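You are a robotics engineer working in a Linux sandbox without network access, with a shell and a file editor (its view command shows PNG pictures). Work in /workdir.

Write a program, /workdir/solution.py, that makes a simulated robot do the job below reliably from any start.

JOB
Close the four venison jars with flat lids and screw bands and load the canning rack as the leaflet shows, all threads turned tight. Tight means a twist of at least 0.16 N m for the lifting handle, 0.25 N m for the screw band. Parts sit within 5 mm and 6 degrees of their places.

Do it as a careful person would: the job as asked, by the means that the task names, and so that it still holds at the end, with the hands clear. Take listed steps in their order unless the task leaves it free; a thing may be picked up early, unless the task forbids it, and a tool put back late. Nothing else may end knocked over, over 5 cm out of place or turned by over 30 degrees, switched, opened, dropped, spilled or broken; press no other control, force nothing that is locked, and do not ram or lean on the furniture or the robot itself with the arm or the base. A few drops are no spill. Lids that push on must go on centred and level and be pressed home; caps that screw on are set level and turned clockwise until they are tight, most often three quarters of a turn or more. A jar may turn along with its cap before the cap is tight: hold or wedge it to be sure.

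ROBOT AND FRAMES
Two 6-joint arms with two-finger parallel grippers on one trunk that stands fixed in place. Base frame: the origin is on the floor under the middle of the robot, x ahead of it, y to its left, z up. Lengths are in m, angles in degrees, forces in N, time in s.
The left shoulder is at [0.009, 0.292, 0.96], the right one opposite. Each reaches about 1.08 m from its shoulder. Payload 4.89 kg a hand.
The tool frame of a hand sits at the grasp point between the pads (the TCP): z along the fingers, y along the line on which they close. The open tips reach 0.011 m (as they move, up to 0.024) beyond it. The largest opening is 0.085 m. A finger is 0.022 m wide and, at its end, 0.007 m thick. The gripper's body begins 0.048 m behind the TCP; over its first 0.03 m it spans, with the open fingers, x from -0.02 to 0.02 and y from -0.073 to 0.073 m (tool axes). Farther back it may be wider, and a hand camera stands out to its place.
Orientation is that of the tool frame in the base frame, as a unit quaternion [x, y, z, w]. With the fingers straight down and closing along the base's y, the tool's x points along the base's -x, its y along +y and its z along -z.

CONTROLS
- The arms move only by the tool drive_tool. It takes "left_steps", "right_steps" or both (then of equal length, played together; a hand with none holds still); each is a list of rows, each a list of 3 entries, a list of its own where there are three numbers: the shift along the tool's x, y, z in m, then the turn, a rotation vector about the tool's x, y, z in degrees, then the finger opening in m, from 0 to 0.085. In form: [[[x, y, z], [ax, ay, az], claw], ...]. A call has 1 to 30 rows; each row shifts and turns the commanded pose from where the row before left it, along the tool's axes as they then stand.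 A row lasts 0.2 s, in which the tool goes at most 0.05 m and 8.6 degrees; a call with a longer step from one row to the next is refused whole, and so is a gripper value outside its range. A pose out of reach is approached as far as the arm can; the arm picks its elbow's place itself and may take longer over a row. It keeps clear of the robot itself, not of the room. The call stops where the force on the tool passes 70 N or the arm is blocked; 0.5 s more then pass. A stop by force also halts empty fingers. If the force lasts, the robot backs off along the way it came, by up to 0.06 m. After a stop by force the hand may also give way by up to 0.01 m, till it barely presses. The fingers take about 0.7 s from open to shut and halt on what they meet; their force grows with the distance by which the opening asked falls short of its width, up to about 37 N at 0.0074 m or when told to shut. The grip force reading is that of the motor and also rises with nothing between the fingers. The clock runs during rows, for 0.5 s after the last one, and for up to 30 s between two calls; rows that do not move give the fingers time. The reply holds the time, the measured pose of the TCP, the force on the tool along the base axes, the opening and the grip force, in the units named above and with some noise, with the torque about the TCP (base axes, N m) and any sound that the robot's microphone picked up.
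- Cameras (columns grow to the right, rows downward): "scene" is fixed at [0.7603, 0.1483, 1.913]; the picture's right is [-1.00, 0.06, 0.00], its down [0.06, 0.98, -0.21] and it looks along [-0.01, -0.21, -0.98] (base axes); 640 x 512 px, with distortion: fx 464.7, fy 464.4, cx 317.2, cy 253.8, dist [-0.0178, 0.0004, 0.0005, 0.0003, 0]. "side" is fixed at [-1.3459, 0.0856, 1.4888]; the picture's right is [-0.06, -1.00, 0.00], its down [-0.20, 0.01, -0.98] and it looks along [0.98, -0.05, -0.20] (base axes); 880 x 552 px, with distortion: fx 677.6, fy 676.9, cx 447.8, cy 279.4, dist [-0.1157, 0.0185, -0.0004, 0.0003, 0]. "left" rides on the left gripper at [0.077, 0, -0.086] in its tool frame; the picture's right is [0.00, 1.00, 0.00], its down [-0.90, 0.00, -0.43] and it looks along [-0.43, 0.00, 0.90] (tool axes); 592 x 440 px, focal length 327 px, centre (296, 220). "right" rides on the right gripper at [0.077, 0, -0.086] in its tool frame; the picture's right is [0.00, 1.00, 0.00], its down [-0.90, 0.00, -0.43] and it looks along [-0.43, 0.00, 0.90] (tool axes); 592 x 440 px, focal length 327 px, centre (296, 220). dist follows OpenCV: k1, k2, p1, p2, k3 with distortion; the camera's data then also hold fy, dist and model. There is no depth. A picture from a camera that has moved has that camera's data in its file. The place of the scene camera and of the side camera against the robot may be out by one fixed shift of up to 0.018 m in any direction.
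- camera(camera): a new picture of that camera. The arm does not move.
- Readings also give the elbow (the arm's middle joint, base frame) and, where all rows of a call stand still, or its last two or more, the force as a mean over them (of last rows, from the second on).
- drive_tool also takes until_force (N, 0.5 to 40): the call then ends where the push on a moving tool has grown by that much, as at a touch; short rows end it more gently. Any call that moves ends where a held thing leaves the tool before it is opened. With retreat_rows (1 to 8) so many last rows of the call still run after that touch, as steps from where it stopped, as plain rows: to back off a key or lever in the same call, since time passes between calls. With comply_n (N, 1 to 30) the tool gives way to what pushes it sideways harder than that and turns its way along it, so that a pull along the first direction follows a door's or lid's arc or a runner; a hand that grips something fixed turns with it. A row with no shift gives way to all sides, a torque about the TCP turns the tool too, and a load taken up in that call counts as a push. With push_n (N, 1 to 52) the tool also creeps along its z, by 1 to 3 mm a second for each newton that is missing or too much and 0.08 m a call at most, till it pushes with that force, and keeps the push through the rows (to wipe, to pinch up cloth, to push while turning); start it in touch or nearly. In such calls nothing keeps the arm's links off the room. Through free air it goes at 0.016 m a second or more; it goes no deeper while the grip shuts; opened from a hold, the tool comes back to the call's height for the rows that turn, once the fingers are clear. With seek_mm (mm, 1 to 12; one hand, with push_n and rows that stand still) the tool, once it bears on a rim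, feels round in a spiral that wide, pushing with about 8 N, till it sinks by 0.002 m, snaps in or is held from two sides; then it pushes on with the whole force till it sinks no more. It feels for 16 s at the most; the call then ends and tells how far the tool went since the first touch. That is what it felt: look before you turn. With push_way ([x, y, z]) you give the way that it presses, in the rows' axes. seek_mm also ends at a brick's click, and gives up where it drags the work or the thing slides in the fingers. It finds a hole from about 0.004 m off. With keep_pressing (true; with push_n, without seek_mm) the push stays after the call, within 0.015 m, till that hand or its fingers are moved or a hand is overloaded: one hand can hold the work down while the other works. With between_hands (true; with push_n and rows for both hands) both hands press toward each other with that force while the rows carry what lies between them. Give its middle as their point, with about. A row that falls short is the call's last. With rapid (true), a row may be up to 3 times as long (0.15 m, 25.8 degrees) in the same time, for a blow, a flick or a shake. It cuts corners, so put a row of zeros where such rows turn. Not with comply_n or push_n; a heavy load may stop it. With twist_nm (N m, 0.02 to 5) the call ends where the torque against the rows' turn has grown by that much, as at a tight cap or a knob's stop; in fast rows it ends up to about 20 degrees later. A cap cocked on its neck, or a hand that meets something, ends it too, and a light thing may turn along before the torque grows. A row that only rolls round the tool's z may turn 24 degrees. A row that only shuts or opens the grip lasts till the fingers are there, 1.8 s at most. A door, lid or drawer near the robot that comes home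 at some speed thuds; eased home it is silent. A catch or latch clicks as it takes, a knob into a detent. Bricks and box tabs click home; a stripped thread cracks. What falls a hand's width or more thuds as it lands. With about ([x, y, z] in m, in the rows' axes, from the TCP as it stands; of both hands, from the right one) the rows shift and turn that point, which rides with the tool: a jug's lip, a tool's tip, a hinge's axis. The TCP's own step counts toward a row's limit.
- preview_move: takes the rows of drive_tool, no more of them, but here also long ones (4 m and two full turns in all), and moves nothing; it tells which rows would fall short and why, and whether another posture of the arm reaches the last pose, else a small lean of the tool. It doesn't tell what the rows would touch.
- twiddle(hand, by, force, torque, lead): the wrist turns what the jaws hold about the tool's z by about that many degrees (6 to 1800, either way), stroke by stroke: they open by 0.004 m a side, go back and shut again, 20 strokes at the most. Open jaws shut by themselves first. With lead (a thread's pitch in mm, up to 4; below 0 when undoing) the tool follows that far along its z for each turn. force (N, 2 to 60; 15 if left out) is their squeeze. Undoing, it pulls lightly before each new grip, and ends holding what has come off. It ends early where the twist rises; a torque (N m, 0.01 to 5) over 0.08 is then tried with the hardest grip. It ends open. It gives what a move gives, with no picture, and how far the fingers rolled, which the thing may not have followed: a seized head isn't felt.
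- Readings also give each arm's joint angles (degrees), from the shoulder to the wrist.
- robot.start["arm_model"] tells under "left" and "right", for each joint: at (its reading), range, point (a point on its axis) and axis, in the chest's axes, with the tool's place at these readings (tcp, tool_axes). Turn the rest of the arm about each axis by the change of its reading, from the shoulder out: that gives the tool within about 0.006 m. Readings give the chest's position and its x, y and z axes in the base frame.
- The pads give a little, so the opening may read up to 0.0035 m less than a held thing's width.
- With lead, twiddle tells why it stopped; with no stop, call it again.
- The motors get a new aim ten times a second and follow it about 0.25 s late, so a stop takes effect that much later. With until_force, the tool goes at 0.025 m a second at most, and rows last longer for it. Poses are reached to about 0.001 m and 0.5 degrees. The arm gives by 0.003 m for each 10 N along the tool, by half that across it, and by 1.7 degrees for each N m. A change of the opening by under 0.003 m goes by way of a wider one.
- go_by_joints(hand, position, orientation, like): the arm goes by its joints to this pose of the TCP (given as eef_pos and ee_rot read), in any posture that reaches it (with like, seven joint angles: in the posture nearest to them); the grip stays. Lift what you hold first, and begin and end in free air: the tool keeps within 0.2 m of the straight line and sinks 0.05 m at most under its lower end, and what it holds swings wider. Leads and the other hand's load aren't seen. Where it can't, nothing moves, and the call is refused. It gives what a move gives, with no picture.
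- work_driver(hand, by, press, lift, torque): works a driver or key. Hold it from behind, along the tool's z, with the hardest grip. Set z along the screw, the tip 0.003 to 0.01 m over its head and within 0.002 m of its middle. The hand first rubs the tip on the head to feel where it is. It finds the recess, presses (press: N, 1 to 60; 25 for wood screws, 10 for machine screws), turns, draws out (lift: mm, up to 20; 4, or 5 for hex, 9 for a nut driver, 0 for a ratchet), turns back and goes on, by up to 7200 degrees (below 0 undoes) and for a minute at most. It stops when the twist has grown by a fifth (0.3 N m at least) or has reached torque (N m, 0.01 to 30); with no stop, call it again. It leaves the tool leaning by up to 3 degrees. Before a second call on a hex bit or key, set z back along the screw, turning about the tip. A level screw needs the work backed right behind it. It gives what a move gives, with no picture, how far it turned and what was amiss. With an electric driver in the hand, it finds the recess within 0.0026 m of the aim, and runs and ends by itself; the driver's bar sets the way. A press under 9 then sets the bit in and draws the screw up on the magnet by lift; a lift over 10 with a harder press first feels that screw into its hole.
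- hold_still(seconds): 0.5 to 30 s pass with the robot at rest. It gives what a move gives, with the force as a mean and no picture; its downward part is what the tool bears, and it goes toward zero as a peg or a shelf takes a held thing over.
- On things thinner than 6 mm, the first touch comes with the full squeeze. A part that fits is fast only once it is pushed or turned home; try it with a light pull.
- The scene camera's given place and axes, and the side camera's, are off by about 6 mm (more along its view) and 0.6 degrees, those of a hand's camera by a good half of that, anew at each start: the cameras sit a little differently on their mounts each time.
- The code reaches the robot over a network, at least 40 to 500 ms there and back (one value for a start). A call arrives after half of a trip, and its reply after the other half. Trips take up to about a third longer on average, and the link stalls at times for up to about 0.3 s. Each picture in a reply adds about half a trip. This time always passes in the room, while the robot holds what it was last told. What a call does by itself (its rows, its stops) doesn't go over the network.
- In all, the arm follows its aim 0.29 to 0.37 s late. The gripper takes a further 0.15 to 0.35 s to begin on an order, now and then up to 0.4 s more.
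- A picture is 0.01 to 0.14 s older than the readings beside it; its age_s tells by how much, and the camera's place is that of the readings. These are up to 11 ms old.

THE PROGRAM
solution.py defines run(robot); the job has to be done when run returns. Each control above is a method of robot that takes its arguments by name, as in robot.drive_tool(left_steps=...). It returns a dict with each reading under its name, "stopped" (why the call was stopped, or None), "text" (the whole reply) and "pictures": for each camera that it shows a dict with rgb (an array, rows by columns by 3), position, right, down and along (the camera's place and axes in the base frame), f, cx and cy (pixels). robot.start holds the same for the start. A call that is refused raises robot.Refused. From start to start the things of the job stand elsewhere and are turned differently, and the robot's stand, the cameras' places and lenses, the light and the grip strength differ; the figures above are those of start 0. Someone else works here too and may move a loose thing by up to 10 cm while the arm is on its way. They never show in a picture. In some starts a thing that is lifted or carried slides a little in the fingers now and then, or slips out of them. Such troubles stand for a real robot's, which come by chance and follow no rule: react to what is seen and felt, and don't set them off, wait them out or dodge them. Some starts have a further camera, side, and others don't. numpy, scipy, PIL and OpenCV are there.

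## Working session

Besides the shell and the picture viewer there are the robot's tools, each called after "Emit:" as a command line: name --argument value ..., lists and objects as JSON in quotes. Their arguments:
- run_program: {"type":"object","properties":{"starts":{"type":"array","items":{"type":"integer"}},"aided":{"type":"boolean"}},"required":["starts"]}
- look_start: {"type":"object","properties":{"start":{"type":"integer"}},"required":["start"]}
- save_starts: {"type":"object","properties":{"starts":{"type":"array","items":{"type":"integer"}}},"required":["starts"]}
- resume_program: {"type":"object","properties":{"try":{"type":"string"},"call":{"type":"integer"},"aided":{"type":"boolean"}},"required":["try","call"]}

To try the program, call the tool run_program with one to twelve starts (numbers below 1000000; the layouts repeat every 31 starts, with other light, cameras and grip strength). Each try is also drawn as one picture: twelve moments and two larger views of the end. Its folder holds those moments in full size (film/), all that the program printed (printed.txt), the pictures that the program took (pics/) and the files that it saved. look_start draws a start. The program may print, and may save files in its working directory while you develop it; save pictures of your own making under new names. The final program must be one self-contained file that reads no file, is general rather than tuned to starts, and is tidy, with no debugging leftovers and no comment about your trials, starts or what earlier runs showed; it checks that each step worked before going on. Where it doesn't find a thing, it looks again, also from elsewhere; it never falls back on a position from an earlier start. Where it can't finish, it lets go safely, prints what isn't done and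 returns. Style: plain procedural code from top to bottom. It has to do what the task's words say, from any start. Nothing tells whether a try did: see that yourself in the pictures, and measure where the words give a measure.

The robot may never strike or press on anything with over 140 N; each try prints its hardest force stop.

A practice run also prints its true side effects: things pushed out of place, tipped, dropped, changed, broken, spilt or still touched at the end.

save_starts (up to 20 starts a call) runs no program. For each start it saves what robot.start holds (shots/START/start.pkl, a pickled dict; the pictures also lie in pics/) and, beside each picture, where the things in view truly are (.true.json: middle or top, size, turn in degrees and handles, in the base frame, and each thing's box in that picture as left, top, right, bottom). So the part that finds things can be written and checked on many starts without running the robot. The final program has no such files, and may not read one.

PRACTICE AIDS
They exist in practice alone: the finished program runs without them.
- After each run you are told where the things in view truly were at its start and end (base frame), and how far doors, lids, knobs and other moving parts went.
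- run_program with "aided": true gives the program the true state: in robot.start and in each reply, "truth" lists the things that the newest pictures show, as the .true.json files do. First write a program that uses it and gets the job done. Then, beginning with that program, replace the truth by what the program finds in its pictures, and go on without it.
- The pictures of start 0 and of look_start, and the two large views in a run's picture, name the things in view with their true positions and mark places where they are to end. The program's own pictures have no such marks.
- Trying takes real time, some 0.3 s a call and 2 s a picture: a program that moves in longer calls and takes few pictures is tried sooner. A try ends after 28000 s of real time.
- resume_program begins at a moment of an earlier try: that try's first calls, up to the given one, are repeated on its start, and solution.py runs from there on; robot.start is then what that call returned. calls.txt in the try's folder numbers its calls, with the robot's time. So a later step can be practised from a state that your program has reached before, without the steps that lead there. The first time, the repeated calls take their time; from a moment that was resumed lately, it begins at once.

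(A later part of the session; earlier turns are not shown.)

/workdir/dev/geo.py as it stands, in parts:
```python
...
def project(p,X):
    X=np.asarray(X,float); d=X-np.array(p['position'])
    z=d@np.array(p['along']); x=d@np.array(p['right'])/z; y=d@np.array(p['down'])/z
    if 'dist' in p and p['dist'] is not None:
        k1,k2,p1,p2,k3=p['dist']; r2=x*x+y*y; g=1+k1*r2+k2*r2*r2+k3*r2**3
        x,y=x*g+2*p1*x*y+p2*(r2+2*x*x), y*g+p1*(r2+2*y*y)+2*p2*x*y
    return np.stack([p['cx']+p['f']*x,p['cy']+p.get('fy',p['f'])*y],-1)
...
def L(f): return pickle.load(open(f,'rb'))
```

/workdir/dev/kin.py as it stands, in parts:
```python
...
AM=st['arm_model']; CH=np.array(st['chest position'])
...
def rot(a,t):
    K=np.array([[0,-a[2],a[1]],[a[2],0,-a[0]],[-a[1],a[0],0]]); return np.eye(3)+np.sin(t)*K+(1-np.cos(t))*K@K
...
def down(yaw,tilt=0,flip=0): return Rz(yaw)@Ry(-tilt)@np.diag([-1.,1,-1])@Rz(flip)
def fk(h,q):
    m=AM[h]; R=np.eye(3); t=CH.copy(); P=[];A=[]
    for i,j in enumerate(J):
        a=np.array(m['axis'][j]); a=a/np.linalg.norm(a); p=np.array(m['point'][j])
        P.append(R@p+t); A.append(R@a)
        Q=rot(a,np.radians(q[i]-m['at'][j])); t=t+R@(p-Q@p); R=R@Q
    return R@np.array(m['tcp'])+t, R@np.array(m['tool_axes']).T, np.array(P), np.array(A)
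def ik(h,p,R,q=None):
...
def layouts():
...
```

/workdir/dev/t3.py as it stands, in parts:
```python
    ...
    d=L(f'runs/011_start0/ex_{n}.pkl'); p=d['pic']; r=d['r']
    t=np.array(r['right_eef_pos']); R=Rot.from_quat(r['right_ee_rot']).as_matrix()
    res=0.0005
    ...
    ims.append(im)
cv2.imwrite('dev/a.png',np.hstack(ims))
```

```bash
cd /workdir; ls; ls dev runs; cat dev/lib1.py; cat dev/kin.py; cat dev/geo.py; cat dev/mm.py
```

```text
dev
pics
runs
shots
solution.py
start0
dev:
a.png
b.png
geo.py
kin.py
lib0.py
lib1.py
m0.png
m1.png
m2.png
m3.png
mm.py
montage.py
t1.py
t2.py
t3.py
t4.py

runs:
003_start0
004_start0
005_start0
006_start0
007_start0
008_start0
009_start0
010_start0
011_start0
import numpy as np, cv2, pickle
from scipy.spatial.transform import Rotation as Rot
np.set_printoptions(precision=4,suppress=True,linewidth=200)
S = {'cmd':{}, 'w':{}}
def unit(v):
    v=np.asarray(v,float); return v/np.linalg.norm(v)
def Rz(a): return Rot.from_euler('z',a,degrees=True).as_matrix()
def Ry(a): return Rot.from_euler('y',a,degrees=True).as_matrix()
def Rx(a): return Rot.from_euler('x',a,degrees=True).as_matrix()
def down(yaw,tilt=0):
    return Rz(yaw)@Ry(-tilt)@np.diag([-1.,1,-1])
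def pose(h):
    r=S['r']; return np.array(r[h+'_eef_pos']), Rot.from_quat(r[h+'_ee_rot']).as_matrix()
def init(robot):
    S['robot']=robot; S['r']=robot.start
    for h in('left','right'): S['cmd'][h]=pose(h); S['w'][h]=0.085
def rep(h,tag=''):
    r=S['r']; p,R=pose(h); c,C=S['cmd'][h]
    extra={k:v for k,v in r.items() if not any(k.startswith(x) for x in('left_','right_','chest','text','truth','pictures','stopped','arm_model')) and k!='t' and 'joints allow' not in k}
    print(f"[{r['t']}] {tag} {h} p={p} err={(p-c)*1000} rot={np.degrees(Rot.from_matrix(R@C.T).as_rotvec()).round(2)} F={r[h+'_wrist_force']} M={r[h+'_moment']} w={r[h+'_grip_width']} g={r[h+'_gripper_force']} q={r[h+'_joint angles']} stop={r['stopped']} {extra}")
def rows_to(p0,R0,p1,R1,w,step=0.045,turn=8.0,nmin=1):
    rv=Rot.from_matrix(R0.T@R1).as_rotvec()
    n=int(max(nmin,np.ceil(np.linalg.norm(p1-p0)/step),np.ceil(np.degrees(np.linalg.norm(rv))/turn)))
    out=[];R=R0
    for i in range(n):
        out.append([(R.T@(p1-p0)/n).tolist(),np.degrees(rv/n).tolist(),float(w)])
        R=R@Rot.from_rotvec(rv/n).as_matrix()
    return out
def drive(h,rows,**k):
    r=S['robot'].drive_tool(**{h+'_steps':rows},**k); S['r']=r
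    p,R=S['cmd'][h]
    for d,a,w in rows:
        p=p+R@np.array(d); R=R@Rot.from_rotvec(np.radians(a)).as_matrix()
    S['cmd'][h]=(p,R); S['w'][h]=w
    return r
def sync(h): S['cmd'][h]=pose(h)
def move(h,p,R=None,w=None,step=0.045,turn=8.0,rest=0,**k):
    p0,R0=S['cmd'][h]
    if R is None: R=R0
    if w is None: w=S['w'][h]
    rows=rows_to(p0,R0,np.array(p,float),R,w,step,turn)+[[[0,0,0],[0,0,0],w]]*rest
    for i in range(0,len(rows),30):
        r=drive(h,rows[i:i+30],**k)
        if r['stopped']: break
    return r
def grip(h,w,n=1):
    return drive(h,[[[0,0,0],[0,0,0],w]]*n)
def still(s=0.5):
    S['r']=S['robot'].hold_still(seconds=s); return S['r']
CAMP=np.array([0.077,0,-0.086])
def look_pose(target,dist,az,el):
    R=down(az,64.6-el)
    a=R@np.array([-0.4292,0,0.9032])
    return np.array(target)-dist*a-R@CAMP,R
def snap(cam,name):
    r=S['robot'].camera(camera=cam)
    p=r['pictures'][cam]
    pickle.dump({'pic':p,'truth':r.get('truth'),'r':{k:v for k,v in S['r'].items() if k!='pictures'}},open(f'ex_{name}.pkl','wb'))
    cv2.imwrite(f'ex_{name}.png',p['rgb'][:,:,::-1])
    return r
def things(r,name): return [t for t in r['truth'] if t['name']==name]
def settle(h,p,R=None,n=3,tol=0.0004):
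    p=np.array(p,float)
    if R is None: R=S['cmd'][h][1]
    move(h,p,R,rest=1)
    for i in range(n):
        q,Q=pose(h); e=p-q
        if np.linalg.norm(e)<tol: break
        c,C=S['cmd'][h]
        move(h,c+e,rest=1)
    print('settled',i,(pose(h)[0]-p)*1000)
def touch(h,d,f=4,step=0.002,**k):
    c,C=S['cmd'][h]
    r=move(h,c+d,step=step,until_force=f,**k)
    if r['stopped']:
        u=unit(d); S['cmd'][h]=(c+u*((pose(h)[0]-c)@u),C)
    return r
def pt(r,*names):
    for t in r['truth']:
        if any(n in t['name'] for n in names): print('    ',t)
def cam_to(h,eye,target,roll=0):
    """tool pose so that the camera sits at eye and looks at target; roll 180: camera above the gripper"""
    d=np.array(target)-eye; dist=np.linalg.norm(d)
    az=np.degrees(np.arctan2(d[1],d[0])); el=np.degrees(np.arcsin(-d[2]/dist))
    R=down(az,64.6-el)
    a=unit(d)
    R=Rot.from_rotvec(a*np.radians(roll)).as_matrix()@R
    return np.array(eye)-R@CAMP,R
def near(r,name,p):
    T=[t for t in r['truth'] if name in t['name']]
    if not T: return None
    t=min(T,key=lambda t:np.linalg.norm(np.array(t['centre'][:2])-p[:2]))
    return (t['centre'],t['yaw'],t['tilt'],t['foot_top_z'])
import numpy as np, pickle, json
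from scipy.spatial.transform import Rotation as Rot
np.set_printoptions(precision=3,suppress=True,linewidth=200)
st=pickle.load(open('/workdir/shots/0/start.pkl','rb'))
AM=st['arm_model']; CH=np.array(st['chest position'])
J=[0,1,3,4,5,6]
def rot(a,t):
    K=np.array([[0,-a[2],a[1]],[a[2],0,-a[0]],[-a[1],a[0],0]]); return np.eye(3)+np.sin(t)*K+(1-np.cos(t))*K@K
def Rz(a): return rot([0,0,1],np.radians(a))
def Ry(a): return rot([0,1,0],np.radians(a))
def down(yaw,tilt=0,flip=0): return Rz(yaw)@Ry(-tilt)@np.diag([-1.,1,-1])@Rz(flip)
def fk(h,q):
    m=AM[h]; R=np.eye(3); t=CH.copy(); P=[];A=[]
    for i,j in enumerate(J):
        a=np.array(m['axis'][j]); a=a/np.linalg.norm(a); p=np.array(m['point'][j])
        P.append(R@p+t); A.append(R@a)
        Q=rot(a,np.radians(q[i]-m['at'][j])); t=t+R@(p-Q@p); R=R@Q
    return R@np.array(m['tcp'])+t, R@np.array(m['tool_axes']).T, np.array(P), np.array(A)
def ik(h,p,R,q=None):
    m=AM[h]; q=np.array([m['at'][j] for j in J] if q is None else q,float)
    for it in range(60):
        t,T,P,A=fk(h,q)
        e=np.r_[p-t,0.3*Rot.from_matrix(R@T.T).as_rotvec()]
        if np.linalg.norm(e)<2e-4: return q
        Jm=np.vstack([np.cross(A,t-P).T,0.3*A.T])
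        d=np.degrees(np.linalg.solve(Jm.T@Jm+1e-4*np.eye(6),Jm.T@e))
        q=q+d*min(1,20/np.abs(d).max()); q[2]=max(q[2],2)
    return None
def layouts():
    out=[]
    for i in range(31):
        T={}
        for c in ['scene','left','right','side']:
            for t in json.load(open(f'/workdir/shots/{i}/pics/000_{c}.true.json'))['things']: T[(t['name'],tuple(t['centre']))]=t
        d={}
        for t in T.values(): d.setdefault(t['name'].split()[-1],[]).append(np.r_[t['centre'],t['yaw']])
        out.append(d)
    return out
import numpy as np, cv2, pickle
def project(p,X):
    X=np.asarray(X,float); d=X-np.array(p['position'])
    z=d@np.array(p['along']); x=d@np.array(p['right'])/z; y=d@np.array(p['down'])/z
    if 'dist' in p and p['dist'] is not None:
        k1,k2,p1,p2,k3=p['dist']; r2=x*x+y*y; g=1+k1*r2+k2*r2*r2+k3*r2**3
        x,y=x*g+2*p1*x*y+p2*(r2+2*x*x), y*g+p1*(r2+2*y*y)+2*p2*x*y
    return np.stack([p['cx']+p['f']*x,p['cy']+p.get('fy',p['f'])*y],-1)
def rect(p,c,z,half,res):
    n=int(2*half/res)
    u=(np.arange(n)-(n-1)/2)*res
    X=np.stack([c[0]-u[:,None]+0*u[None],c[1]-u[None]+0*u[:,None],np.full((n,n),z)],-1)
    uv=project(p,X).astype(np.float32)
    return cv2.remap(p['rgb'],uv[...,0],uv[...,1],cv2.INTER_CUBIC)
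def L(f): return pickle.load(open(f,'rb'))
import sys,cv2,numpy as np
# mm.py out ncol scale files...
out,nc,sc=sys.argv[1],int(sys.argv[2]),float(sys.argv[3])
ims=[]
for f in sys.argv[4:]:
    im=cv2.imread(f); im=cv2.resize(im,None,fx=sc,fy=sc,interpolation=cv2.INTER_CUBIC if sc>1 else cv2.INTER_AREA)
    cv2.putText(im,'/'.join(f.split('/')[-3:]).replace('pics/',''),(3,14),0,0.45,(0,255,255),1); ims.append(im)
H=max(i.shape[0] for i in ims);W=max(i.shape[1] for i in ims)
ims=[cv2.copyMakeBorder(i,0,H-i.shape[0],0,W-i.shape[1],0) for i in ims]
while len(ims)%nc: ims.append(ims[0]*0)
cv2.imwrite(out,np.vstack([np.hstack(ims[i:i+nc]) for i in range(0,len(ims),nc)]))
```

View /workdir/start0/pics/000_scene.png

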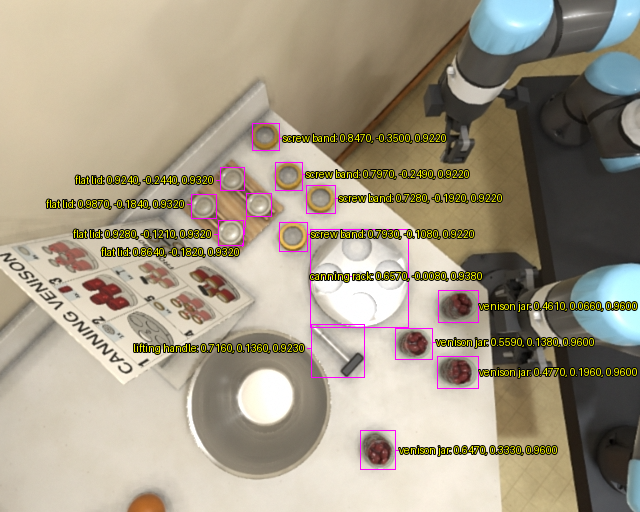

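```bash
cd /workdir/dev; cat > t5.py <<'E'
from kin import *
print({k:(v if k in('at','range','tcp') else np.array(v).round(3).tolist()) for k,v in AM['left'].items()})
print({k:(v if k in('at','range','tcp') else np.array(v).round(3).tolist()) for k,v in AM['right'].items()})
LL=layouts()
for i,d in enumerate(LL): print(i,d['rack'][0],d['bowl'][0][:2]-d['rack'][0][:2] if 'bowl' in d else None,d['handle'][0][:2]-d['rack'][0][:2],d['handle'][0][3],d['board'][0] if 'board' in d else None)
E
python t5.py; cat t4.py
```

```text
import sys; sys.path.insert(0,'dev')
from kin import *
Ls=layouts()
for i,d in enumerate(Ls):
    r=d['rack'][0]; az0=r[3]+45
    s=f'{i} {r} '
    for al in (35,40,45):
      for de in (30,35,40):
        j=r[:3]+0.065*np.array([np.cos(np.radians(az0)),np.sin(np.radians(az0)),0]); j[2]=0.963
        R=down(az0-de+180,90-al); p=j-0.008*R[:,2]
        q=None
        for k in np.linspace(0.2,1,5):
            q=ik('right',p-[0.1*(1-k),0,0],down((az0-de+180)*k,(90-al)*k),q)
            if q is None: break
        s+=' %4s'%('-' if q is None else int(q[2]))
      s+=' |'
    print(s,q)Traceback (most recent call last):
  File "/workdir/dev/t5.py", line 2, in <module>
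    print({k:(v if k in('at','range','tcp') else np.array(v).round(3).tolist()) for k,v in AM['left'].items()})
                                                 ~~~~~~~~~~~~~~~~~^^^
numpy._core._exceptions._UFuncOutputCastingError: Cannot cast ufunc 'multiply' output from dtype('float64') to dtype('bool') with casting rule 'same_kind'
```

```bash
cd /workdir/dev; cat > t5.py <<'E'
from kin import *
print(AM['left']); print(AM['right'])
LL=layouts()
for i,d in enumerate(LL): print(i,d['rack'][0],d['bowl'][0][:2]-d['rack'][0][:2] if 'bowl' in d else None,d['handle'][0][:2]-d['rack'][0][:2],d['handle'][0][3],d['board'][0] if 'board' in d else None)
E
python t5.py
```

```text
{'at': [21.65, -0.72, 0.0, 82.76, 82.04, 90.0, 21.64], 'range': [[-170.0, 170.0], [-95.0, 112.0], [0.0, 0.0], [2.0, 164.0], [-66.0, 273.0], [-170.0, 170.0], [-175.0, 175.0]], 'point': [[0.06, 0.42, 0.0], [0.0091, 0.2917, 0.0], [0.0091, 0.2917, 0.0], [0.0524, 0.4155, 0.425], [0.4133, 0.2723, 0.4793], [0.3664, 0.1542, 0.4793], [0.4594, 0.1173, 0.3793]], 'axis': [[0.0, 0.0, -1.0], [0.3689, 0.9295, 0.0], [0.0, 0.0, 0.0], [0.3689, 0.9295, 0.0], [-0.3689, -0.9295, 0.0], [0.9295, -0.3689, 0.0001], [-0.0001, 0.0, 1.0]], 'slides': [False, False, False, False, False, False, False], 'tcp': [0.4594, 0.1173, 0.2372], 'tool_axes': [[-1.0, 0.0001, -0.0001], [0.0001, 1.0, 0.0], [0.0001, 0.0, -1.0]]}
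{'at': [9.8, 0.52, 0.0, 81.51, 82.03, 90.0, 9.8], 'range': [[-170.0, 170.0], [-95.0, 112.0], [0.0, 0.0], [2.0, 164.0], [-66.0, 273.0], [-170.0, 170.0], [-175.0, 175.0]], 'point': [[0.06, -0.42, 0.0], [0.0365, -0.284, 0.0], [0.0365, -0.284, 0.0], [0.0626, -0.4125, 0.425], [0.4451, -0.3464, 0.4794], [0.4235, -0.2212, 0.4794], [0.5221, -0.2042, 0.3794]], 'axis': [[0.0, 0.0, 1.0], [-0.1703, 0.9854, 0.0], [0.0, 0.0, 0.0], [-0.1703, 0.9854, 0.0], [0.1703, -0.9854, 0.0], [-0.9854, -0.1703, -0.0001], [0.0001, 0.0001, -1.0]], 'slides': [False, False, False, False, False, False, False], 'tcp': [0.5221, -0.2042, 0.2373], 'tool_axes': [[-1.0, 0.0, -0.0001], [0.0, 1.0, 0.0001], [0.0001, 0.0001, -1.0]]}
0 [  0.657  -0.008   0.938 -45.   ] None [0.059 0.144] 43.0 None
1 [  0.586  -0.008   0.938 -45.   ] None [0.059 0.144] 43.0 None
2 [  0.585  -0.016   0.938 -42.   ] [0.207 0.243] [0.06  0.152] 43.0 [  0.876  -0.191   0.922 -47.   ]
3 [  0.686   0.023   0.938 -45.   ] None [0.065 0.148] 43.0 None
4 [  0.667   0.      0.938 -43.   ] None [0.157 0.074] 31.0 None
5 [  0.564  -0.016   0.938 -44.   ] None [0.088 0.13 ] 42.0 None
6 [  0.679   0.023   0.938 -43.   ] None [0.072 0.148] 43.0 None
7 [  0.643   0.047   0.938 -41.   ] [0.22 0.25] [0.073 0.159] 43.0 None
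8 [  0.577   0.055   0.938 -41.   ] None [0.068 0.151] 43.0 None
9 [  0.622   0.098   0.938 -45.   ] [0.205 0.234] [0.059 0.144] 43.0 None
10 [  0.633   0.107   0.938 -44.   ] [0.23  0.261] [0.082 0.143] 44.0 None
11 [  0.644   0.052   0.938 -38.   ] [0.219 0.245] [0.072 0.154] 43.0 None
12 [  0.657  -0.008   0.938 -45.   ] None [0.059 0.144] 43.0 None
13 [  0.646   0.06    0.938 -41.   ] [0.217 0.237] [0.07  0.146] 43.0 None
14 [  0.609   0.156   0.938 -46.   ] [0.218 0.247] [0.072 0.156] 43.0 None
15 [  0.612   0.017   0.938 -48.   ] None [0.069 0.154] 43.0 None
16 [  0.64    0.056   0.938 -42.   ] None [0.076 0.15 ] 43.0 None
17 [  0.616  -0.046   0.938 -48.   ] None [0.065 0.147] 43.0 None
18 [  0.622  -0.043   0.938 -45.   ] None [0.059 0.144] 43.0 None
19 [  0.636   0.033   0.938 -44.   ] None [0.085 0.134] 43.0 None
20 [  0.567   0.115   0.938 -49.   ] None [0.092 0.14 ] 46.0 None
21 [  0.622   0.098   0.938 -45.   ] [0.205 0.234] [0.059 0.144] 43.0 [  0.886  -0.107   0.922 -46.   ]
22 [  0.571   0.121   0.938 -46.   ] [0.221 0.247] [0.066 0.151] 44.0 None
23 [  0.526   0.009   0.938 -46.   ] [0.231 0.253] [0.078 0.158] 54.0 [  0.812  -0.167   0.922 -39.   ]
24 [  0.655   0.06    0.938 -44.   ] None [0.061 0.147] 43.0 None
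25 [  0.622   0.098   0.938 -45.   ] [0.205 0.234] [0.059 0.144] 43.0 [  0.883  -0.093   0.922 -50.   ]
26 [  0.655   0.05    0.938 -45.   ] None [0.061 0.157] 43.0 None
27 [  0.622   0.099   0.938 -45.   ] [0.205 0.234] [0.059 0.143] 43.0 None
28 [  0.574   0.129   0.938 -49.   ] [0.218 0.239] [0.071 0.148] 43.0 None
29 [  0.657  -0.008   0.938 -45.   ] [0.206 0.235] [0.059 0.144] 43.0 None
30 [  0.657   0.063   0.938 -45.   ] [0.206 0.234] [0.056 0.148] 46.0 None
```

```bash
cd /workdir/dev; cat > coll.py <<'E'
from kin import *
def tip(w): return np.interp(w,[0,18,54,62,85],[24,24.1,20.2,18.3,10.8])
def boxes(w):
    t=tip(w); B=[]
    for s in(1,-1):
        for b in [((-11,w/2,t-40),(11,w/2+7,t)),((-11,w/2,t-50),(11,w/2+13,t-18)),((-19,w/2-5,-70),(19,w/2+33,t-42)),((-19,0,-95),(19,72,-55))]:
            lo,hi=np.array(b[0],float),np.array(b[1],float)
            if s<0: lo[1],hi[1]=-hi[1],-lo[1]
            B.append((lo,hi))
    for b in [((-20,-40,-102),(20,40,-48)),((-38,-38,-140),(38,38,-78)),((-55,-17,-120),(-30,17,-86)),((64,-16,-114),(99,16,-84)),((30,-16,-120),(80,16,-100))]:
        B.append((np.array(b[0],float),np.array(b[1],float)))
    return [(a/1000,b/1000) for a,b in B]
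def boxpts(B,step=0.008):
    P=[]
    for lo,hi in B:
        g=np.stack(np.meshgrid(*[np.linspace(lo[i],hi[i],max(2,int((hi[i]-lo[i])/step)+2)) for i in range(3)]),-1).reshape(-1,3)
        m=((g==lo)|(g==hi)).sum(1)>=2
        P.append(g[m])
    return np.vstack(P)
def sdf_boxes(B,X):
    d=np.full(len(X),9.)
    for lo,hi in B:
        q=np.maximum(lo-X,X-hi); d=np.minimum(d,np.linalg.norm(np.maximum(q,0),axis=1)+np.minimum(q.max(1),0))
    return d
def links(h,q):
    t,T,P,A=fk(h,q)
    wc=t-0.242*T[:,2]
    segs=[(t-0.12*T[:,2],t-0.27*T[:,2],0.04),(wc,P[4]-0.03*(wc-P[4])/0.1,0.04),(P[4],P[3]+(P[3]-P[4])*0.25,0.042),(P[3],P[2],0.042),(P[2],P[2]+(P[1]-P[0]),0.06),(P[2]+(P[1]-P[0]),P[1],0.056)]
    S=[]
    for a,b,r in segs:
        for k in np.linspace(0,1,max(2,int(np.linalg.norm(b-a)/0.02))): S.append(np.r_[a+k*(b-a),r])
    return np.array(S)
def sdf_cyl(X,c,r,z0,z1):
    q=np.stack([np.linalg.norm(X[:,:2]-c[:2],axis=1)-r,np.maximum(z0-X[:,2],X[:,2]-z1)],1)
    return np.linalg.norm(np.maximum(q,0),axis=1)+np.minimum(q.max(1),0)
def ikc(h,p,R):
    """ik with continuation from the start posture; returns q"""
    m=AM[h]; q=np.array([m['at'][j] for j in J],float); t,T,_,_=fk(h,q)
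    z0,z1=T[:,2],R[:,2]; ax=np.cross(z0,z1); an=np.arccos(np.clip(z0@z1,-1,1)); ax=ax/max(np.linalg.norm(ax),1e-9)
    for k in np.linspace(0.25,1,4):
        q=ik(h,t+(p-t)*k,rot(ax,an*k)@T,q)
        if q is None: return None
    q=ik(h,p,R,q) if False else q
    t,T,_,_=fk(h,q); roll=np.degrees(np.arctan2(R[:,0]@T[:,1],R[:,0]@T[:,0]))
    sg=np.sign(fk(h,q)[3][5]@T[:,2]); q[5]=(q[5]+sg*roll+180)%360-180
    return q
E
cat > t6.py <<'E'
from coll import *
Ls=layouts()
# far jar: elbow angle of the holder (small = stretched; 0 = out of reach)
for i in [0,1,3,4,6,7,10,11,14,17,24,30]:
    r=Ls[i]['rack'][0]; az0=r[3]+45
    s=f'{i:2d} {r[:2]} {az0:4.0f}'
    for h,sg in(('right',-1),('left',1)):
      for al in (45,55,62):
        for de in (45,60):
            j=r[:3]+0.065*np.array([np.cos(np.radians(az0)),np.sin(np.radians(az0)),0]); j[2]=0.972
            R=down(az0+sg*de+180,90-al); p=j-0.008*R[:,2]
            q=ikc(h,p,R)
            s+=' %3s'%('-' if q is None else int(q[2]))
        s+=' |'
      s+='|'
    print(s,q)
E
python t6.py
```

```text
 0 [ 0.657 -0.008]    0  36  55 |  42  56 |  45  57 ||  33  54 |  40  55 |  43  55 || [  14.618   43.649   55.288   90.903   63.084 -107.31 ]
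 1 [ 0.586 -0.008]    0  58  72 |  62  73 |  64  73 ||  57  71 |  60  71 |  62  71 || [  16.058   34.064   71.732   98.494   62.891 -105.706]
 3 [0.686 0.023]    0  12  43 |  24  44 |  29  45 ||  23  48 |  32  49 |  37  50 || [  11.936   46.14    50.535   87.307   63.49  -110.278]
 4 [0.667 0.   ]    2  26  49 |  34  51 |  39  51 ||  34  54 |  40  55 |  43  55 || [  13.631   43.796   55.161   91.434   62.947 -106.184]
 6 [0.679 0.023]    2  10  43 |  24  44 |  30  45 ||  31  52 |  38  53 |  42  54 || [  11.793   44.176   54.256   89.984   63.202 -108.226]
 7 [0.643 0.047]    4  25  49 |  33  50 |  38  50 ||  50  66 |  54  66 |  57  66 || [  10.284   36.87    66.868   95.542   63.131 -107.678]
10 [0.633 0.107]    1  24  49 |  30  48 |  33  47 ||  53  67 |  59  70 |  62  71 || [   6.123   33.758   71.088   93.166   64.369 -115.544]
11 [0.644 0.052]    7  15  44 |  27  46 |  33  47 ||  54  69 |  57  69 |  59  69 || [   9.506   35.7     69.105   97.731   62.836 -105.207]
14 [0.609 0.156]   -1  29  52 |  32  49 |  33  47 ||  60  72 |  66  75 |  69  77 || [   2.588   29.408   77.353   92.563   65.61  -121.497]
17 [ 0.616 -0.046]   -3  57  71 |  60  71 |  63  72 ||  39  58 |  45  58 |  48  58 || [  18.544   41.656   58.889   92.985   62.957 -106.278]
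24 [0.655 0.06 ]    1  23  48 |  30  48 |  34  48 ||  43  60 |  49  62 |  53  62 || [   9.536   38.928   62.928   91.809   63.725 -111.815]
30 [0.657 0.063]    0  24  48 |  30  48 |  34  48 ||  41  59 |  48  60 |  51  61 || [   9.424   39.42    61.953   90.79    63.924 -113.034]
```

```bash
cd /workdir/dev; cat > t7.py <<'E'
from coll import *
import itertools
# local frame: rack at origin, jar at (0.065,0); holder comes from azimuth -de
jar=np.array([0.065,0]); others=[np.array([0,0.065]),np.array([0,-0.065]),np.array([-0.065,0])]
Bh={w:boxes(w) for w in(60,62,74)}; Ph={w:boxpts(Bh[w],0.006) for w in Bh}
def world(P,p,R): return P@R.T+p
def env(X):
    d=[sdf_cyl(X,o,0.031,0.92,1.017).min() for o in others]
    return min(d),(X[:,2]-0.914).min(),sdf_cyl(X,np.zeros(2),0.104,0.9,0.943).min()
def body(P): return P[(P[:,2]<-0.026)]
for al in (40,45,50,55):
  for de in (45,50,55,60):
    R=down(-de+180,90-al); u=R[:,2].copy(); u[2]=0; u/=np.linalg.norm(u)
    p=np.r_[jar,0.974]-0.009*u
    X=world(Ph[74],p,R); own=sdf_cyl(world(body(Ph[60]),p,R)[np.abs(body(Ph[60])[:,1])<0.029],jar,0.031,0.92,1.017).min()
    s=f'al {al} de {de} env {np.array(env(X))*1000} own {own*1000:.0f} |'
    if de==50:
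      for be,fl in((0,0),(10,0),(20,0),(30,0),(40,0),(30,180)):
        dd=[]
        for ga in(-30,0,30):
            T=down(-de+ga,be,fl); low=0.0183*np.cos(np.radians(be))+0.011*np.sin(np.radians(be))
            t=np.r_[jar,1.002+low]
            Y=world(Ph[74],t,T); dd.append(sdf_boxes(Bh[60],(Y-p)@R).min())
        s+=f' b{be}/{fl}: {np.round(np.array(dd)*1000)} e{env(Y)[0]*1000:.0f}'
    print(s)
E
python t7.py
```

```text
al 40 de 45 env [-2.672 38.156 13.326] own 0 |
al 40 de 50 env [-7.251 38.156 13.326] own 0 | b0/0: [-8.  4. -8.] e14 b10/0: [-6.  6. -6.] e14 b20/0: [-5.  7. -5.] e13 b30/0: [-4.  9. -4.] e13 b40/0: [-4. 10. -4.] e7 b30/180: [-4.  9. -4.] e13
al 40 de 55 env [-10.378  38.156  13.326] own 0 |
al 40 de 60 env [-12.175  38.156  13.326] own 0 |
al 45 de 45 env [-4.385 42.049 13.049] own -1 |
al 45 de 50 env [-8.294 42.049 13.049] own -1 | b0/0: [-9.  2. -9.] e14 b10/0: [-8.  3. -8.] e14 b20/0: [-8.  4. -8.] e13 b30/0: [-7.  6. -7.] e13 b40/0: [-7.  7. -7.] e7 b30/180: [-7.  6. -7.] e13
al 45 de 55 env [-10.259  42.049  13.049] own -1 |
al 45 de 60 env [-12.18   42.049  13.049] own -1 |
al 50 de 45 env [-5.913 41.908 12.908] own -3 |
al 50 de 50 env [-9.024 41.908 12.908] own -3 | b0/0: [-10.  -0. -10.] e14 b10/0: [-9.  1. -9.] e14 b20/0: [-9.  1. -9.] e13 b30/0: [-10.   2. -10.] e13 b40/0: [-10.   3. -10.] e7 b30/180: [-10.   2. -10.] e13
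al 50 de 55 env [-10.469  41.908  12.908] own -3 |
al 50 de 60 env [-12.188  41.908  12.908] own -3 |
al 55 de 45 env [-7.195 41.906 12.906] own -4 |
al 55 de 50 env [-9.389 41.906 12.906] own -4 | b0/0: [-11.  -3. -11.] e14 b10/0: [-12.  -2. -12.] e14 b20/0: [-11.  -2. -11.] e13 b30/0: [-12.  -1. -12.] e13 b40/0: [-11.  -0. -11.] e7 b30/180: [-12.  -1. -12.] e13
al 55 de 55 env [-10.355  41.906  12.906] own -4 |
al 55 de 60 env [-12.172  41.906  12.906] own -4 |
```

```bash
cd /workdir; ls runs/011_start0 runs/010_start0; cat solution.py | tail -30
```

```text
runs/010_start0:
calls.txt
ex_turn0.pkl
ex_turn0.png
ex_turn1.pkl
ex_turn1.png
ex_turn2.pkl
ex_turn2.png
film
film.png
pics
printed.txt
solution.py

runs/011_start0:
calls.txt
ex_g0.pkl
ex_g0.png
ex_g1.pkl
ex_g1.png
ex_g2.pkl
ex_g2.png
ex_g3.pkl
ex_g3.png
ex_g4.pkl
ex_g4.png
ex_g5.pkl
ex_g5.png
ex_g6.pkl
ex_g6.png
ex_g7.pkl
ex_g7.png
film
film.png
pics
printed.txt
solution.py
    for t in r['truth']:
        if any(n in t['name'] for n in names): print('    ',t)
def cam_to(h,eye,target,roll=0):
    """tool pose so that the camera sits at eye and looks at target; roll 180: camera above the gripper"""
    d=np.array(target)-eye; dist=np.linalg.norm(d)
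    az=np.degrees(np.arctan2(d[1],d[0])); el=np.degrees(np.arcsin(-d[2]/dist))
    R=down(az,64.6-el)
    a=unit(d)
    R=Rot.from_rotvec(a*np.radians(roll)).as_matrix()@R
    return np.array(eye)-R@CAMP,R
def near(r,name,p):
    T=[t for t in r['truth'] if name in t['name']]
    if not T: return None
    t=min(T,key=lambda t:np.linalg.norm(np.array(t['centre'][:2])-p[:2]))
    return (t['centre'],t['yaw'],t['tilt'],t['foot_top_z'])
def run(robot):
    init(robot)
    h='right'
    c=np.array([0.62,-0.15,1.17])
    move(h,c,down(-50),rest=2)
    p,R=cam_to('left',np.array([0.45,0.05,1.27]),c+[0,0,0.12])
    move('left',p,R,rest=2); rep('left')
    snap('left','g0')
    grip(h,0.06); snap('left','g1')
    grip(h,0.0); snap('left','g2')
    move(h,c,down(40),w=0.085,rest=2); snap('left','g3')
    move(h,c,down(130),w=0.085,rest=2); snap('left','g4')
    p,R=cam_to('left',np.array([0.40,0.22,1.4]),c+[-0.1,-0.05,0.22])
    move('left',p,R,rest=2); rep('left')
    snap('left','g5'); snap('scene','g6'); snap('side','g7')
```

```bash
cd /workdir; cat > dev/t8.py <<'E'
import sys; sys.path.insert(0,'dev')
from geo import *
from scipy.spatial.transform import Rotation as Rot
ims=[]
for g in('g0','g1','g3'):
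    d=L(f'runs/011_start0/ex_{g}.pkl'); p=np.array(d['r']['right_eef_pos']); R=Rot.from_quat(d['r']['right_ee_rot']).as_matrix()
    a=np.arange(-110,110,0.4)/1000; z=np.arange(-200,40,0.4)/1000
    X=np.zeros((len(z),len(a),3)); X[...,1 if g!='g3' else 0]=a[None]; X[...,2]=z[:,None]
    uv=project(d['pic'],X@R.T+p).astype(np.float32)
    im=cv2.remap(d['pic']['rgb'],uv[...,0],uv[...,1],cv2.INTER_CUBIC)[...,::-1].copy()
    for k in range(0,len(z),50): cv2.line(im,(0,k),(600,k),(0,255,0),1); cv2.putText(im,str(round(z[k]*1000)),(0,k),0,0.4,(0,0,255))
    for k in range(25,len(a),50): cv2.line(im,(k,0),(k,600),(0,255,0),1); cv2.putText(im,str(round(a[k]*1000)),(k,12),0,0.4,(0,0,255))
    ims.append(im)
cv2.imwrite('dev/a.png',np.hstack(ims))
E
python dev/t8.py
```

```text
(no output)
```

View /workdir/dev/a.png

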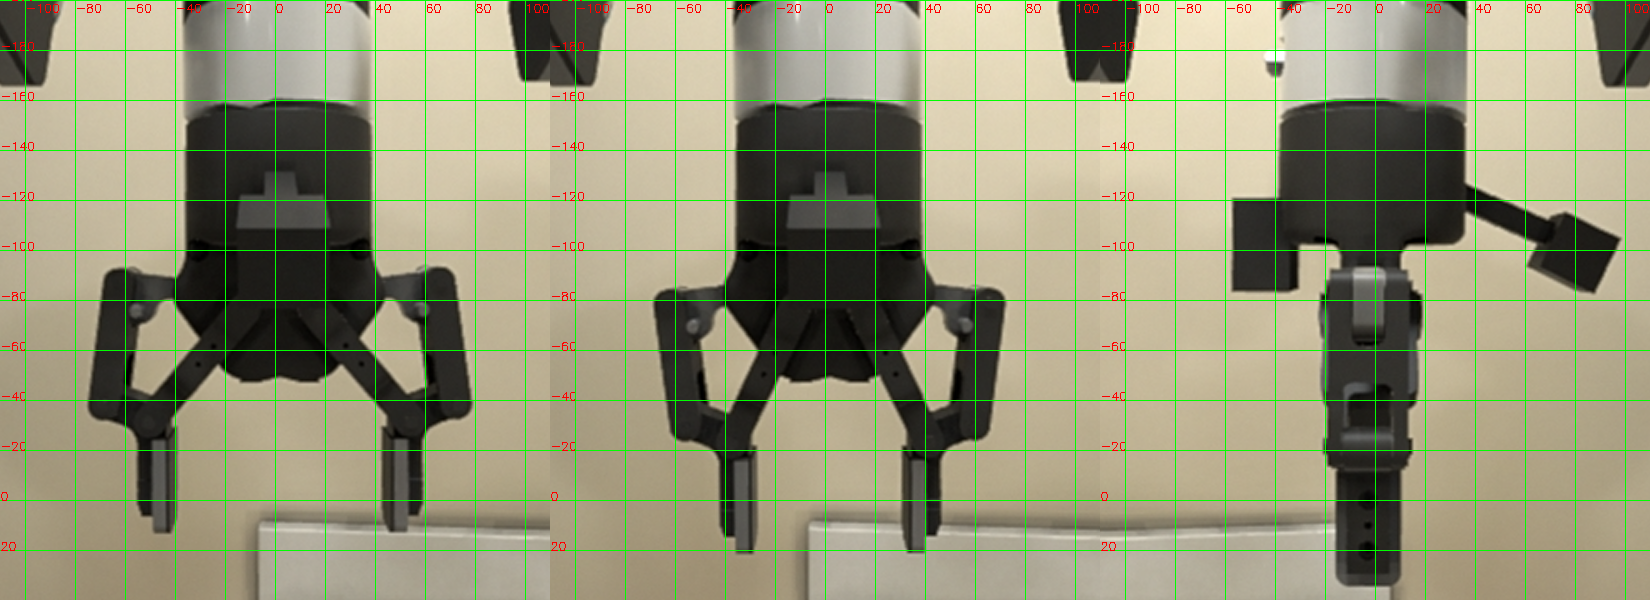

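```bash
cd /workdir/dev; cat >> coll.py <<'E'
def slabs(w):
    """(x0,x1, (y,z) a, (y,z) b, half thickness) rounded slabs in mm"""
    t=tip(w); S=[]; g=w/2
    for s in(1,-1):
        for x,a,b,r in [(11,(g+3.5,t-3.5),(g+3.5,t-38),3.5),(9,(g+9,t-11),(g+9,t-40),4),(13,(g+8,t-45),(g+27,t-52),6.5),
                        (13,(g+27,t-52),(64,t-99),6.5),(19.5,(g+8,t-45),(12.7,-77),6.5),(8,(30,-84),(62,t-98),7)]:
            S.append((-x,x,(s*a[0],a[1]),(s*b[0],b[1]),r))
    S+=[(-19,19,(-18,-54),(18,-54),6),(-19,19,(-20,-80),(20,-80),20),(-55,-30,(0,-101),(0,-105),17),(64,99,(0,-100),(0,-99),17),(35,70,(0,-112),(0,-120),8)]
    return S
def slabpts(S,step=4):
    P=[]
    for x0,x1,a,b,r in S:
        a,b=np.array(a,float),np.array(b,float)
        for x in np.linspace(x0,x1,max(2,int((x1-x0)/step/2))):
            for k in np.linspace(0,1,max(2,int(np.linalg.norm(b-a)/step))):
                for an in np.arange(0,6.28,0.785): P.append([x,*(a+k*(b-a)+r*np.array([np.cos(an),np.sin(an)]))])
    for z in np.arange(-290,-100,12.6):
        for an in np.arange(0,6.28,0.3): P.append([38*np.cos(an),38*np.sin(an),z])
    return np.array(P)/1000
def sdf_hand(S,X):
    X=X*1000; d=sdf_cyl(X,np.zeros(2),38,-290,-102)
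    for x0,x1,a,b,r in S:
        a,b=np.array(a,float),np.array(b,float); v=X[:,1:]-a; k=np.clip(v@(b-a)/((b-a)@(b-a)),0,1)
        q=np.stack([np.linalg.norm(v-k[:,None]*(b-a),axis=1)-r,np.maximum(x0-X[:,0],X[:,0]-x1)],1)
        d=np.minimum(d,np.linalg.norm(np.maximum(q,0),axis=1)+np.minimum(q.max(1),0))
    return d/1000
E
cat > t7.py <<'E'
from coll import *
jar=np.array([0.065,0]); others=[np.array([0,0.065]),np.array([0,-0.065]),np.array([-0.065,0])]
Bh={w:slabs(w) for w in(60,62,72)}; Ph={w:slabpts(Bh[w]) for w in Bh}
def world(P,p,R): return P@R.T+p
def jarsdf(X,o): return min(sdf_cyl(X,o,0.030,0.92,1.0).min(),sdf_cyl(X,o,0.031,1.0,1.017).min())
def env(X):
    return min(jarsdf(X,o) for o in others),(X[:,2]-0.914).min(),sdf_cyl(X,np.zeros(2),0.104,0.9,0.943).min()
for zc,sh in((0.968,0.009),(0.974,0.012)):
 for al in (30,35,40,45,50):
  for de in (35,45,50,55):
    R=down(-de+180,90-al); u=R[:,2].copy(); u[2]=0; u/=np.linalg.norm(u)
    p=np.r_[jar,zc]-sh*u
    X=world(Ph[72],p,R); own=jarsdf(world(Ph[60][Ph[60][:,2]<-0.022],p,R),jar)
    s=f'{zc} al {al} de {de} env {np.array(env(X)).round(3)*1000} own {own*1000:.0f} |'
    if de==45:
      for be,fl in((0,0),(15,0),(30,0)):
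        dd=[]
        for ga in(-35,0,35,90):
            T=down(-de+ga,be,fl); low=0.0183*np.cos(np.radians(be))+0.011*np.sin(np.radians(be))
            t=np.r_[jar,1.003+low]
            Y=world(Ph[72],t,T); dd.append(sdf_hand(Bh[60],(Y-p)@R).min())
        s+=f' b{be}/{fl}: {np.round(np.array(dd)*1000)} e{env(Y)[0]*1000:.0f}'
    print(s)
E
python t7.py
```

```text
0.968 al 30 de 35 env [15.  9.  8.] own 7 |
0.968 al 30 de 45 env [9. 9. 8.] own 7 | b0/0: [  2.  13.   2. -10.] e13 b15/0: [ 6. 16.  6. -6.] e13 b30/0: [ 7. 19.  7. -6.] e12
0.968 al 30 de 50 env [3. 9. 8.] own 7 |
0.968 al 30 de 55 env [-3.  9.  8.] own 7 |
0.968 al 35 de 35 env [15. 20.  7.] own 6 |
0.968 al 35 de 45 env [ 7. 20.  7.] own 6 | b0/0: [ -1.  11.  -1. -12.] e13 b15/0: [  2.  13.   2. -12.] e13 b30/0: [  5.  16.   5. -11.] e12
0.968 al 35 de 50 env [ 1. 20.  7.] own 6 |
0.968 al 35 de 55 env [-3. 20.  7.] own 6 |
0.968 al 40 de 35 env [15. 31.  7.] own 3 |
0.968 al 40 de 45 env [ 4. 31.  7.] own 3 | b0/0: [ -5.   9.  -5. -12.] e13 b15/0: [ -2.  11.  -2. -12.] e13 b30/0: [ 0. 13.  0. -9.] e12
0.968 al 40 de 50 env [-1. 31.  7.] own 3 |
0.968 al 40 de 55 env [-4. 31.  7.] own 3 |
0.968 al 45 de 35 env [14. 36.  7.] own -1 |
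0.968 al 45 de 45 env [ 2. 36.  7.] own -1 | b0/0: [ -6.   6.  -6. -11.] e13 b15/0: [ -6.   8.  -6. -12.] e13 b30/0: [ -5.   9.  -5. -11.] e12
0.968 al 45 de 50 env [-3. 36.  7.] own -1 |
0.968 al 45 de 55 env [-6. 36.  7.] own -1 |
0.968 al 50 de 35 env [12. 35.  6.] own -0 |
0.968 al 50 de 45 env [ 0. 35.  6.] own -0 | b0/0: [ -6.   2.  -6. -17.] e13 b15/0: [ -6.   4.  -6. -16.] e13 b30/0: [ -6.   6.  -6. -15.] e12
0.968 al 50 de 50 env [-4. 35.  6.] own -0 |
0.968 al 50 de 55 env [-8. 35.  6.] own -0 |
0.974 al 30 de 35 env [16. 15. 14.] own 9 |
0.974 al 30 de 45 env [10. 15. 14.] own 9 | b0/0: [-1. 10. -1. -8.] e13 b15/0: [ 2. 12.  2. -7.] e13 b30/0: [ 4. 15.  4. -7.] e12
0.974 al 30 de 50 env [ 4. 15. 14.] own 9 |
0.974 al 30 de 55 env [-1. 15. 14.] own 9 |
0.974 al 35 de 35 env [16. 26. 13.] own 7 |
0.974 al 35 de 45 env [ 8. 26. 13.] own 7 | b0/0: [ -3.   8.  -3. -11.] e13 b15/0: [ -1.  10.  -1. -12.] e13 b30/0: [ 1. 13.  1. -9.] e12
0.974 al 35 de 50 env [ 2. 26. 13.] own 7 |
0.974 al 35 de 55 env [-3. 26. 13.] own 7 |
0.974 al 40 de 35 env [16. 37. 13.] own 6 |
0.974 al 40 de 45 env [ 6. 37. 13.] own 6 | b0/0: [ -4.   6.  -4. -12.] e13 b15/0: [ -3.   8.  -3. -12.] e13 b30/0: [-2. 10. -2. -7.] e12
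0.974 al 40 de 50 env [ 0. 37. 13.] own 6 |
0.974 al 40 de 55 env [-5. 37. 13.] own 6 |
0.974 al 45 de 35 env [16. 42. 13.] own 4 |
0.974 al 45 de 45 env [ 4. 42. 13.] own 4 | b0/0: [ -6.   4.  -6. -12.] e13 b15/0: [ -6.   5.  -6. -12.] e13 b30/0: [-5.  7. -5. -7.] e12
0.974 al 45 de 50 env [-1. 42. 13.] own 4 |
0.974 al 45 de 55 env [-6. 42. 13.] own 4 |
0.974 al 50 de 35 env [14. 41. 12.] own 2 |
0.974 al 50 de 45 env [ 2. 41. 12.] own 2 | b0/0: [ -6.   2.  -6. -14.] e13 b15/0: [ -6.   3.  -6. -14.] e13 b30/0: [ -6.   4.  -6. -13.] e12
0.974 al 50 de 50 env [-3. 41. 12.] own 2 |
0.974 al 50 de 55 env [-7. 41. 12.] own 2 |
```

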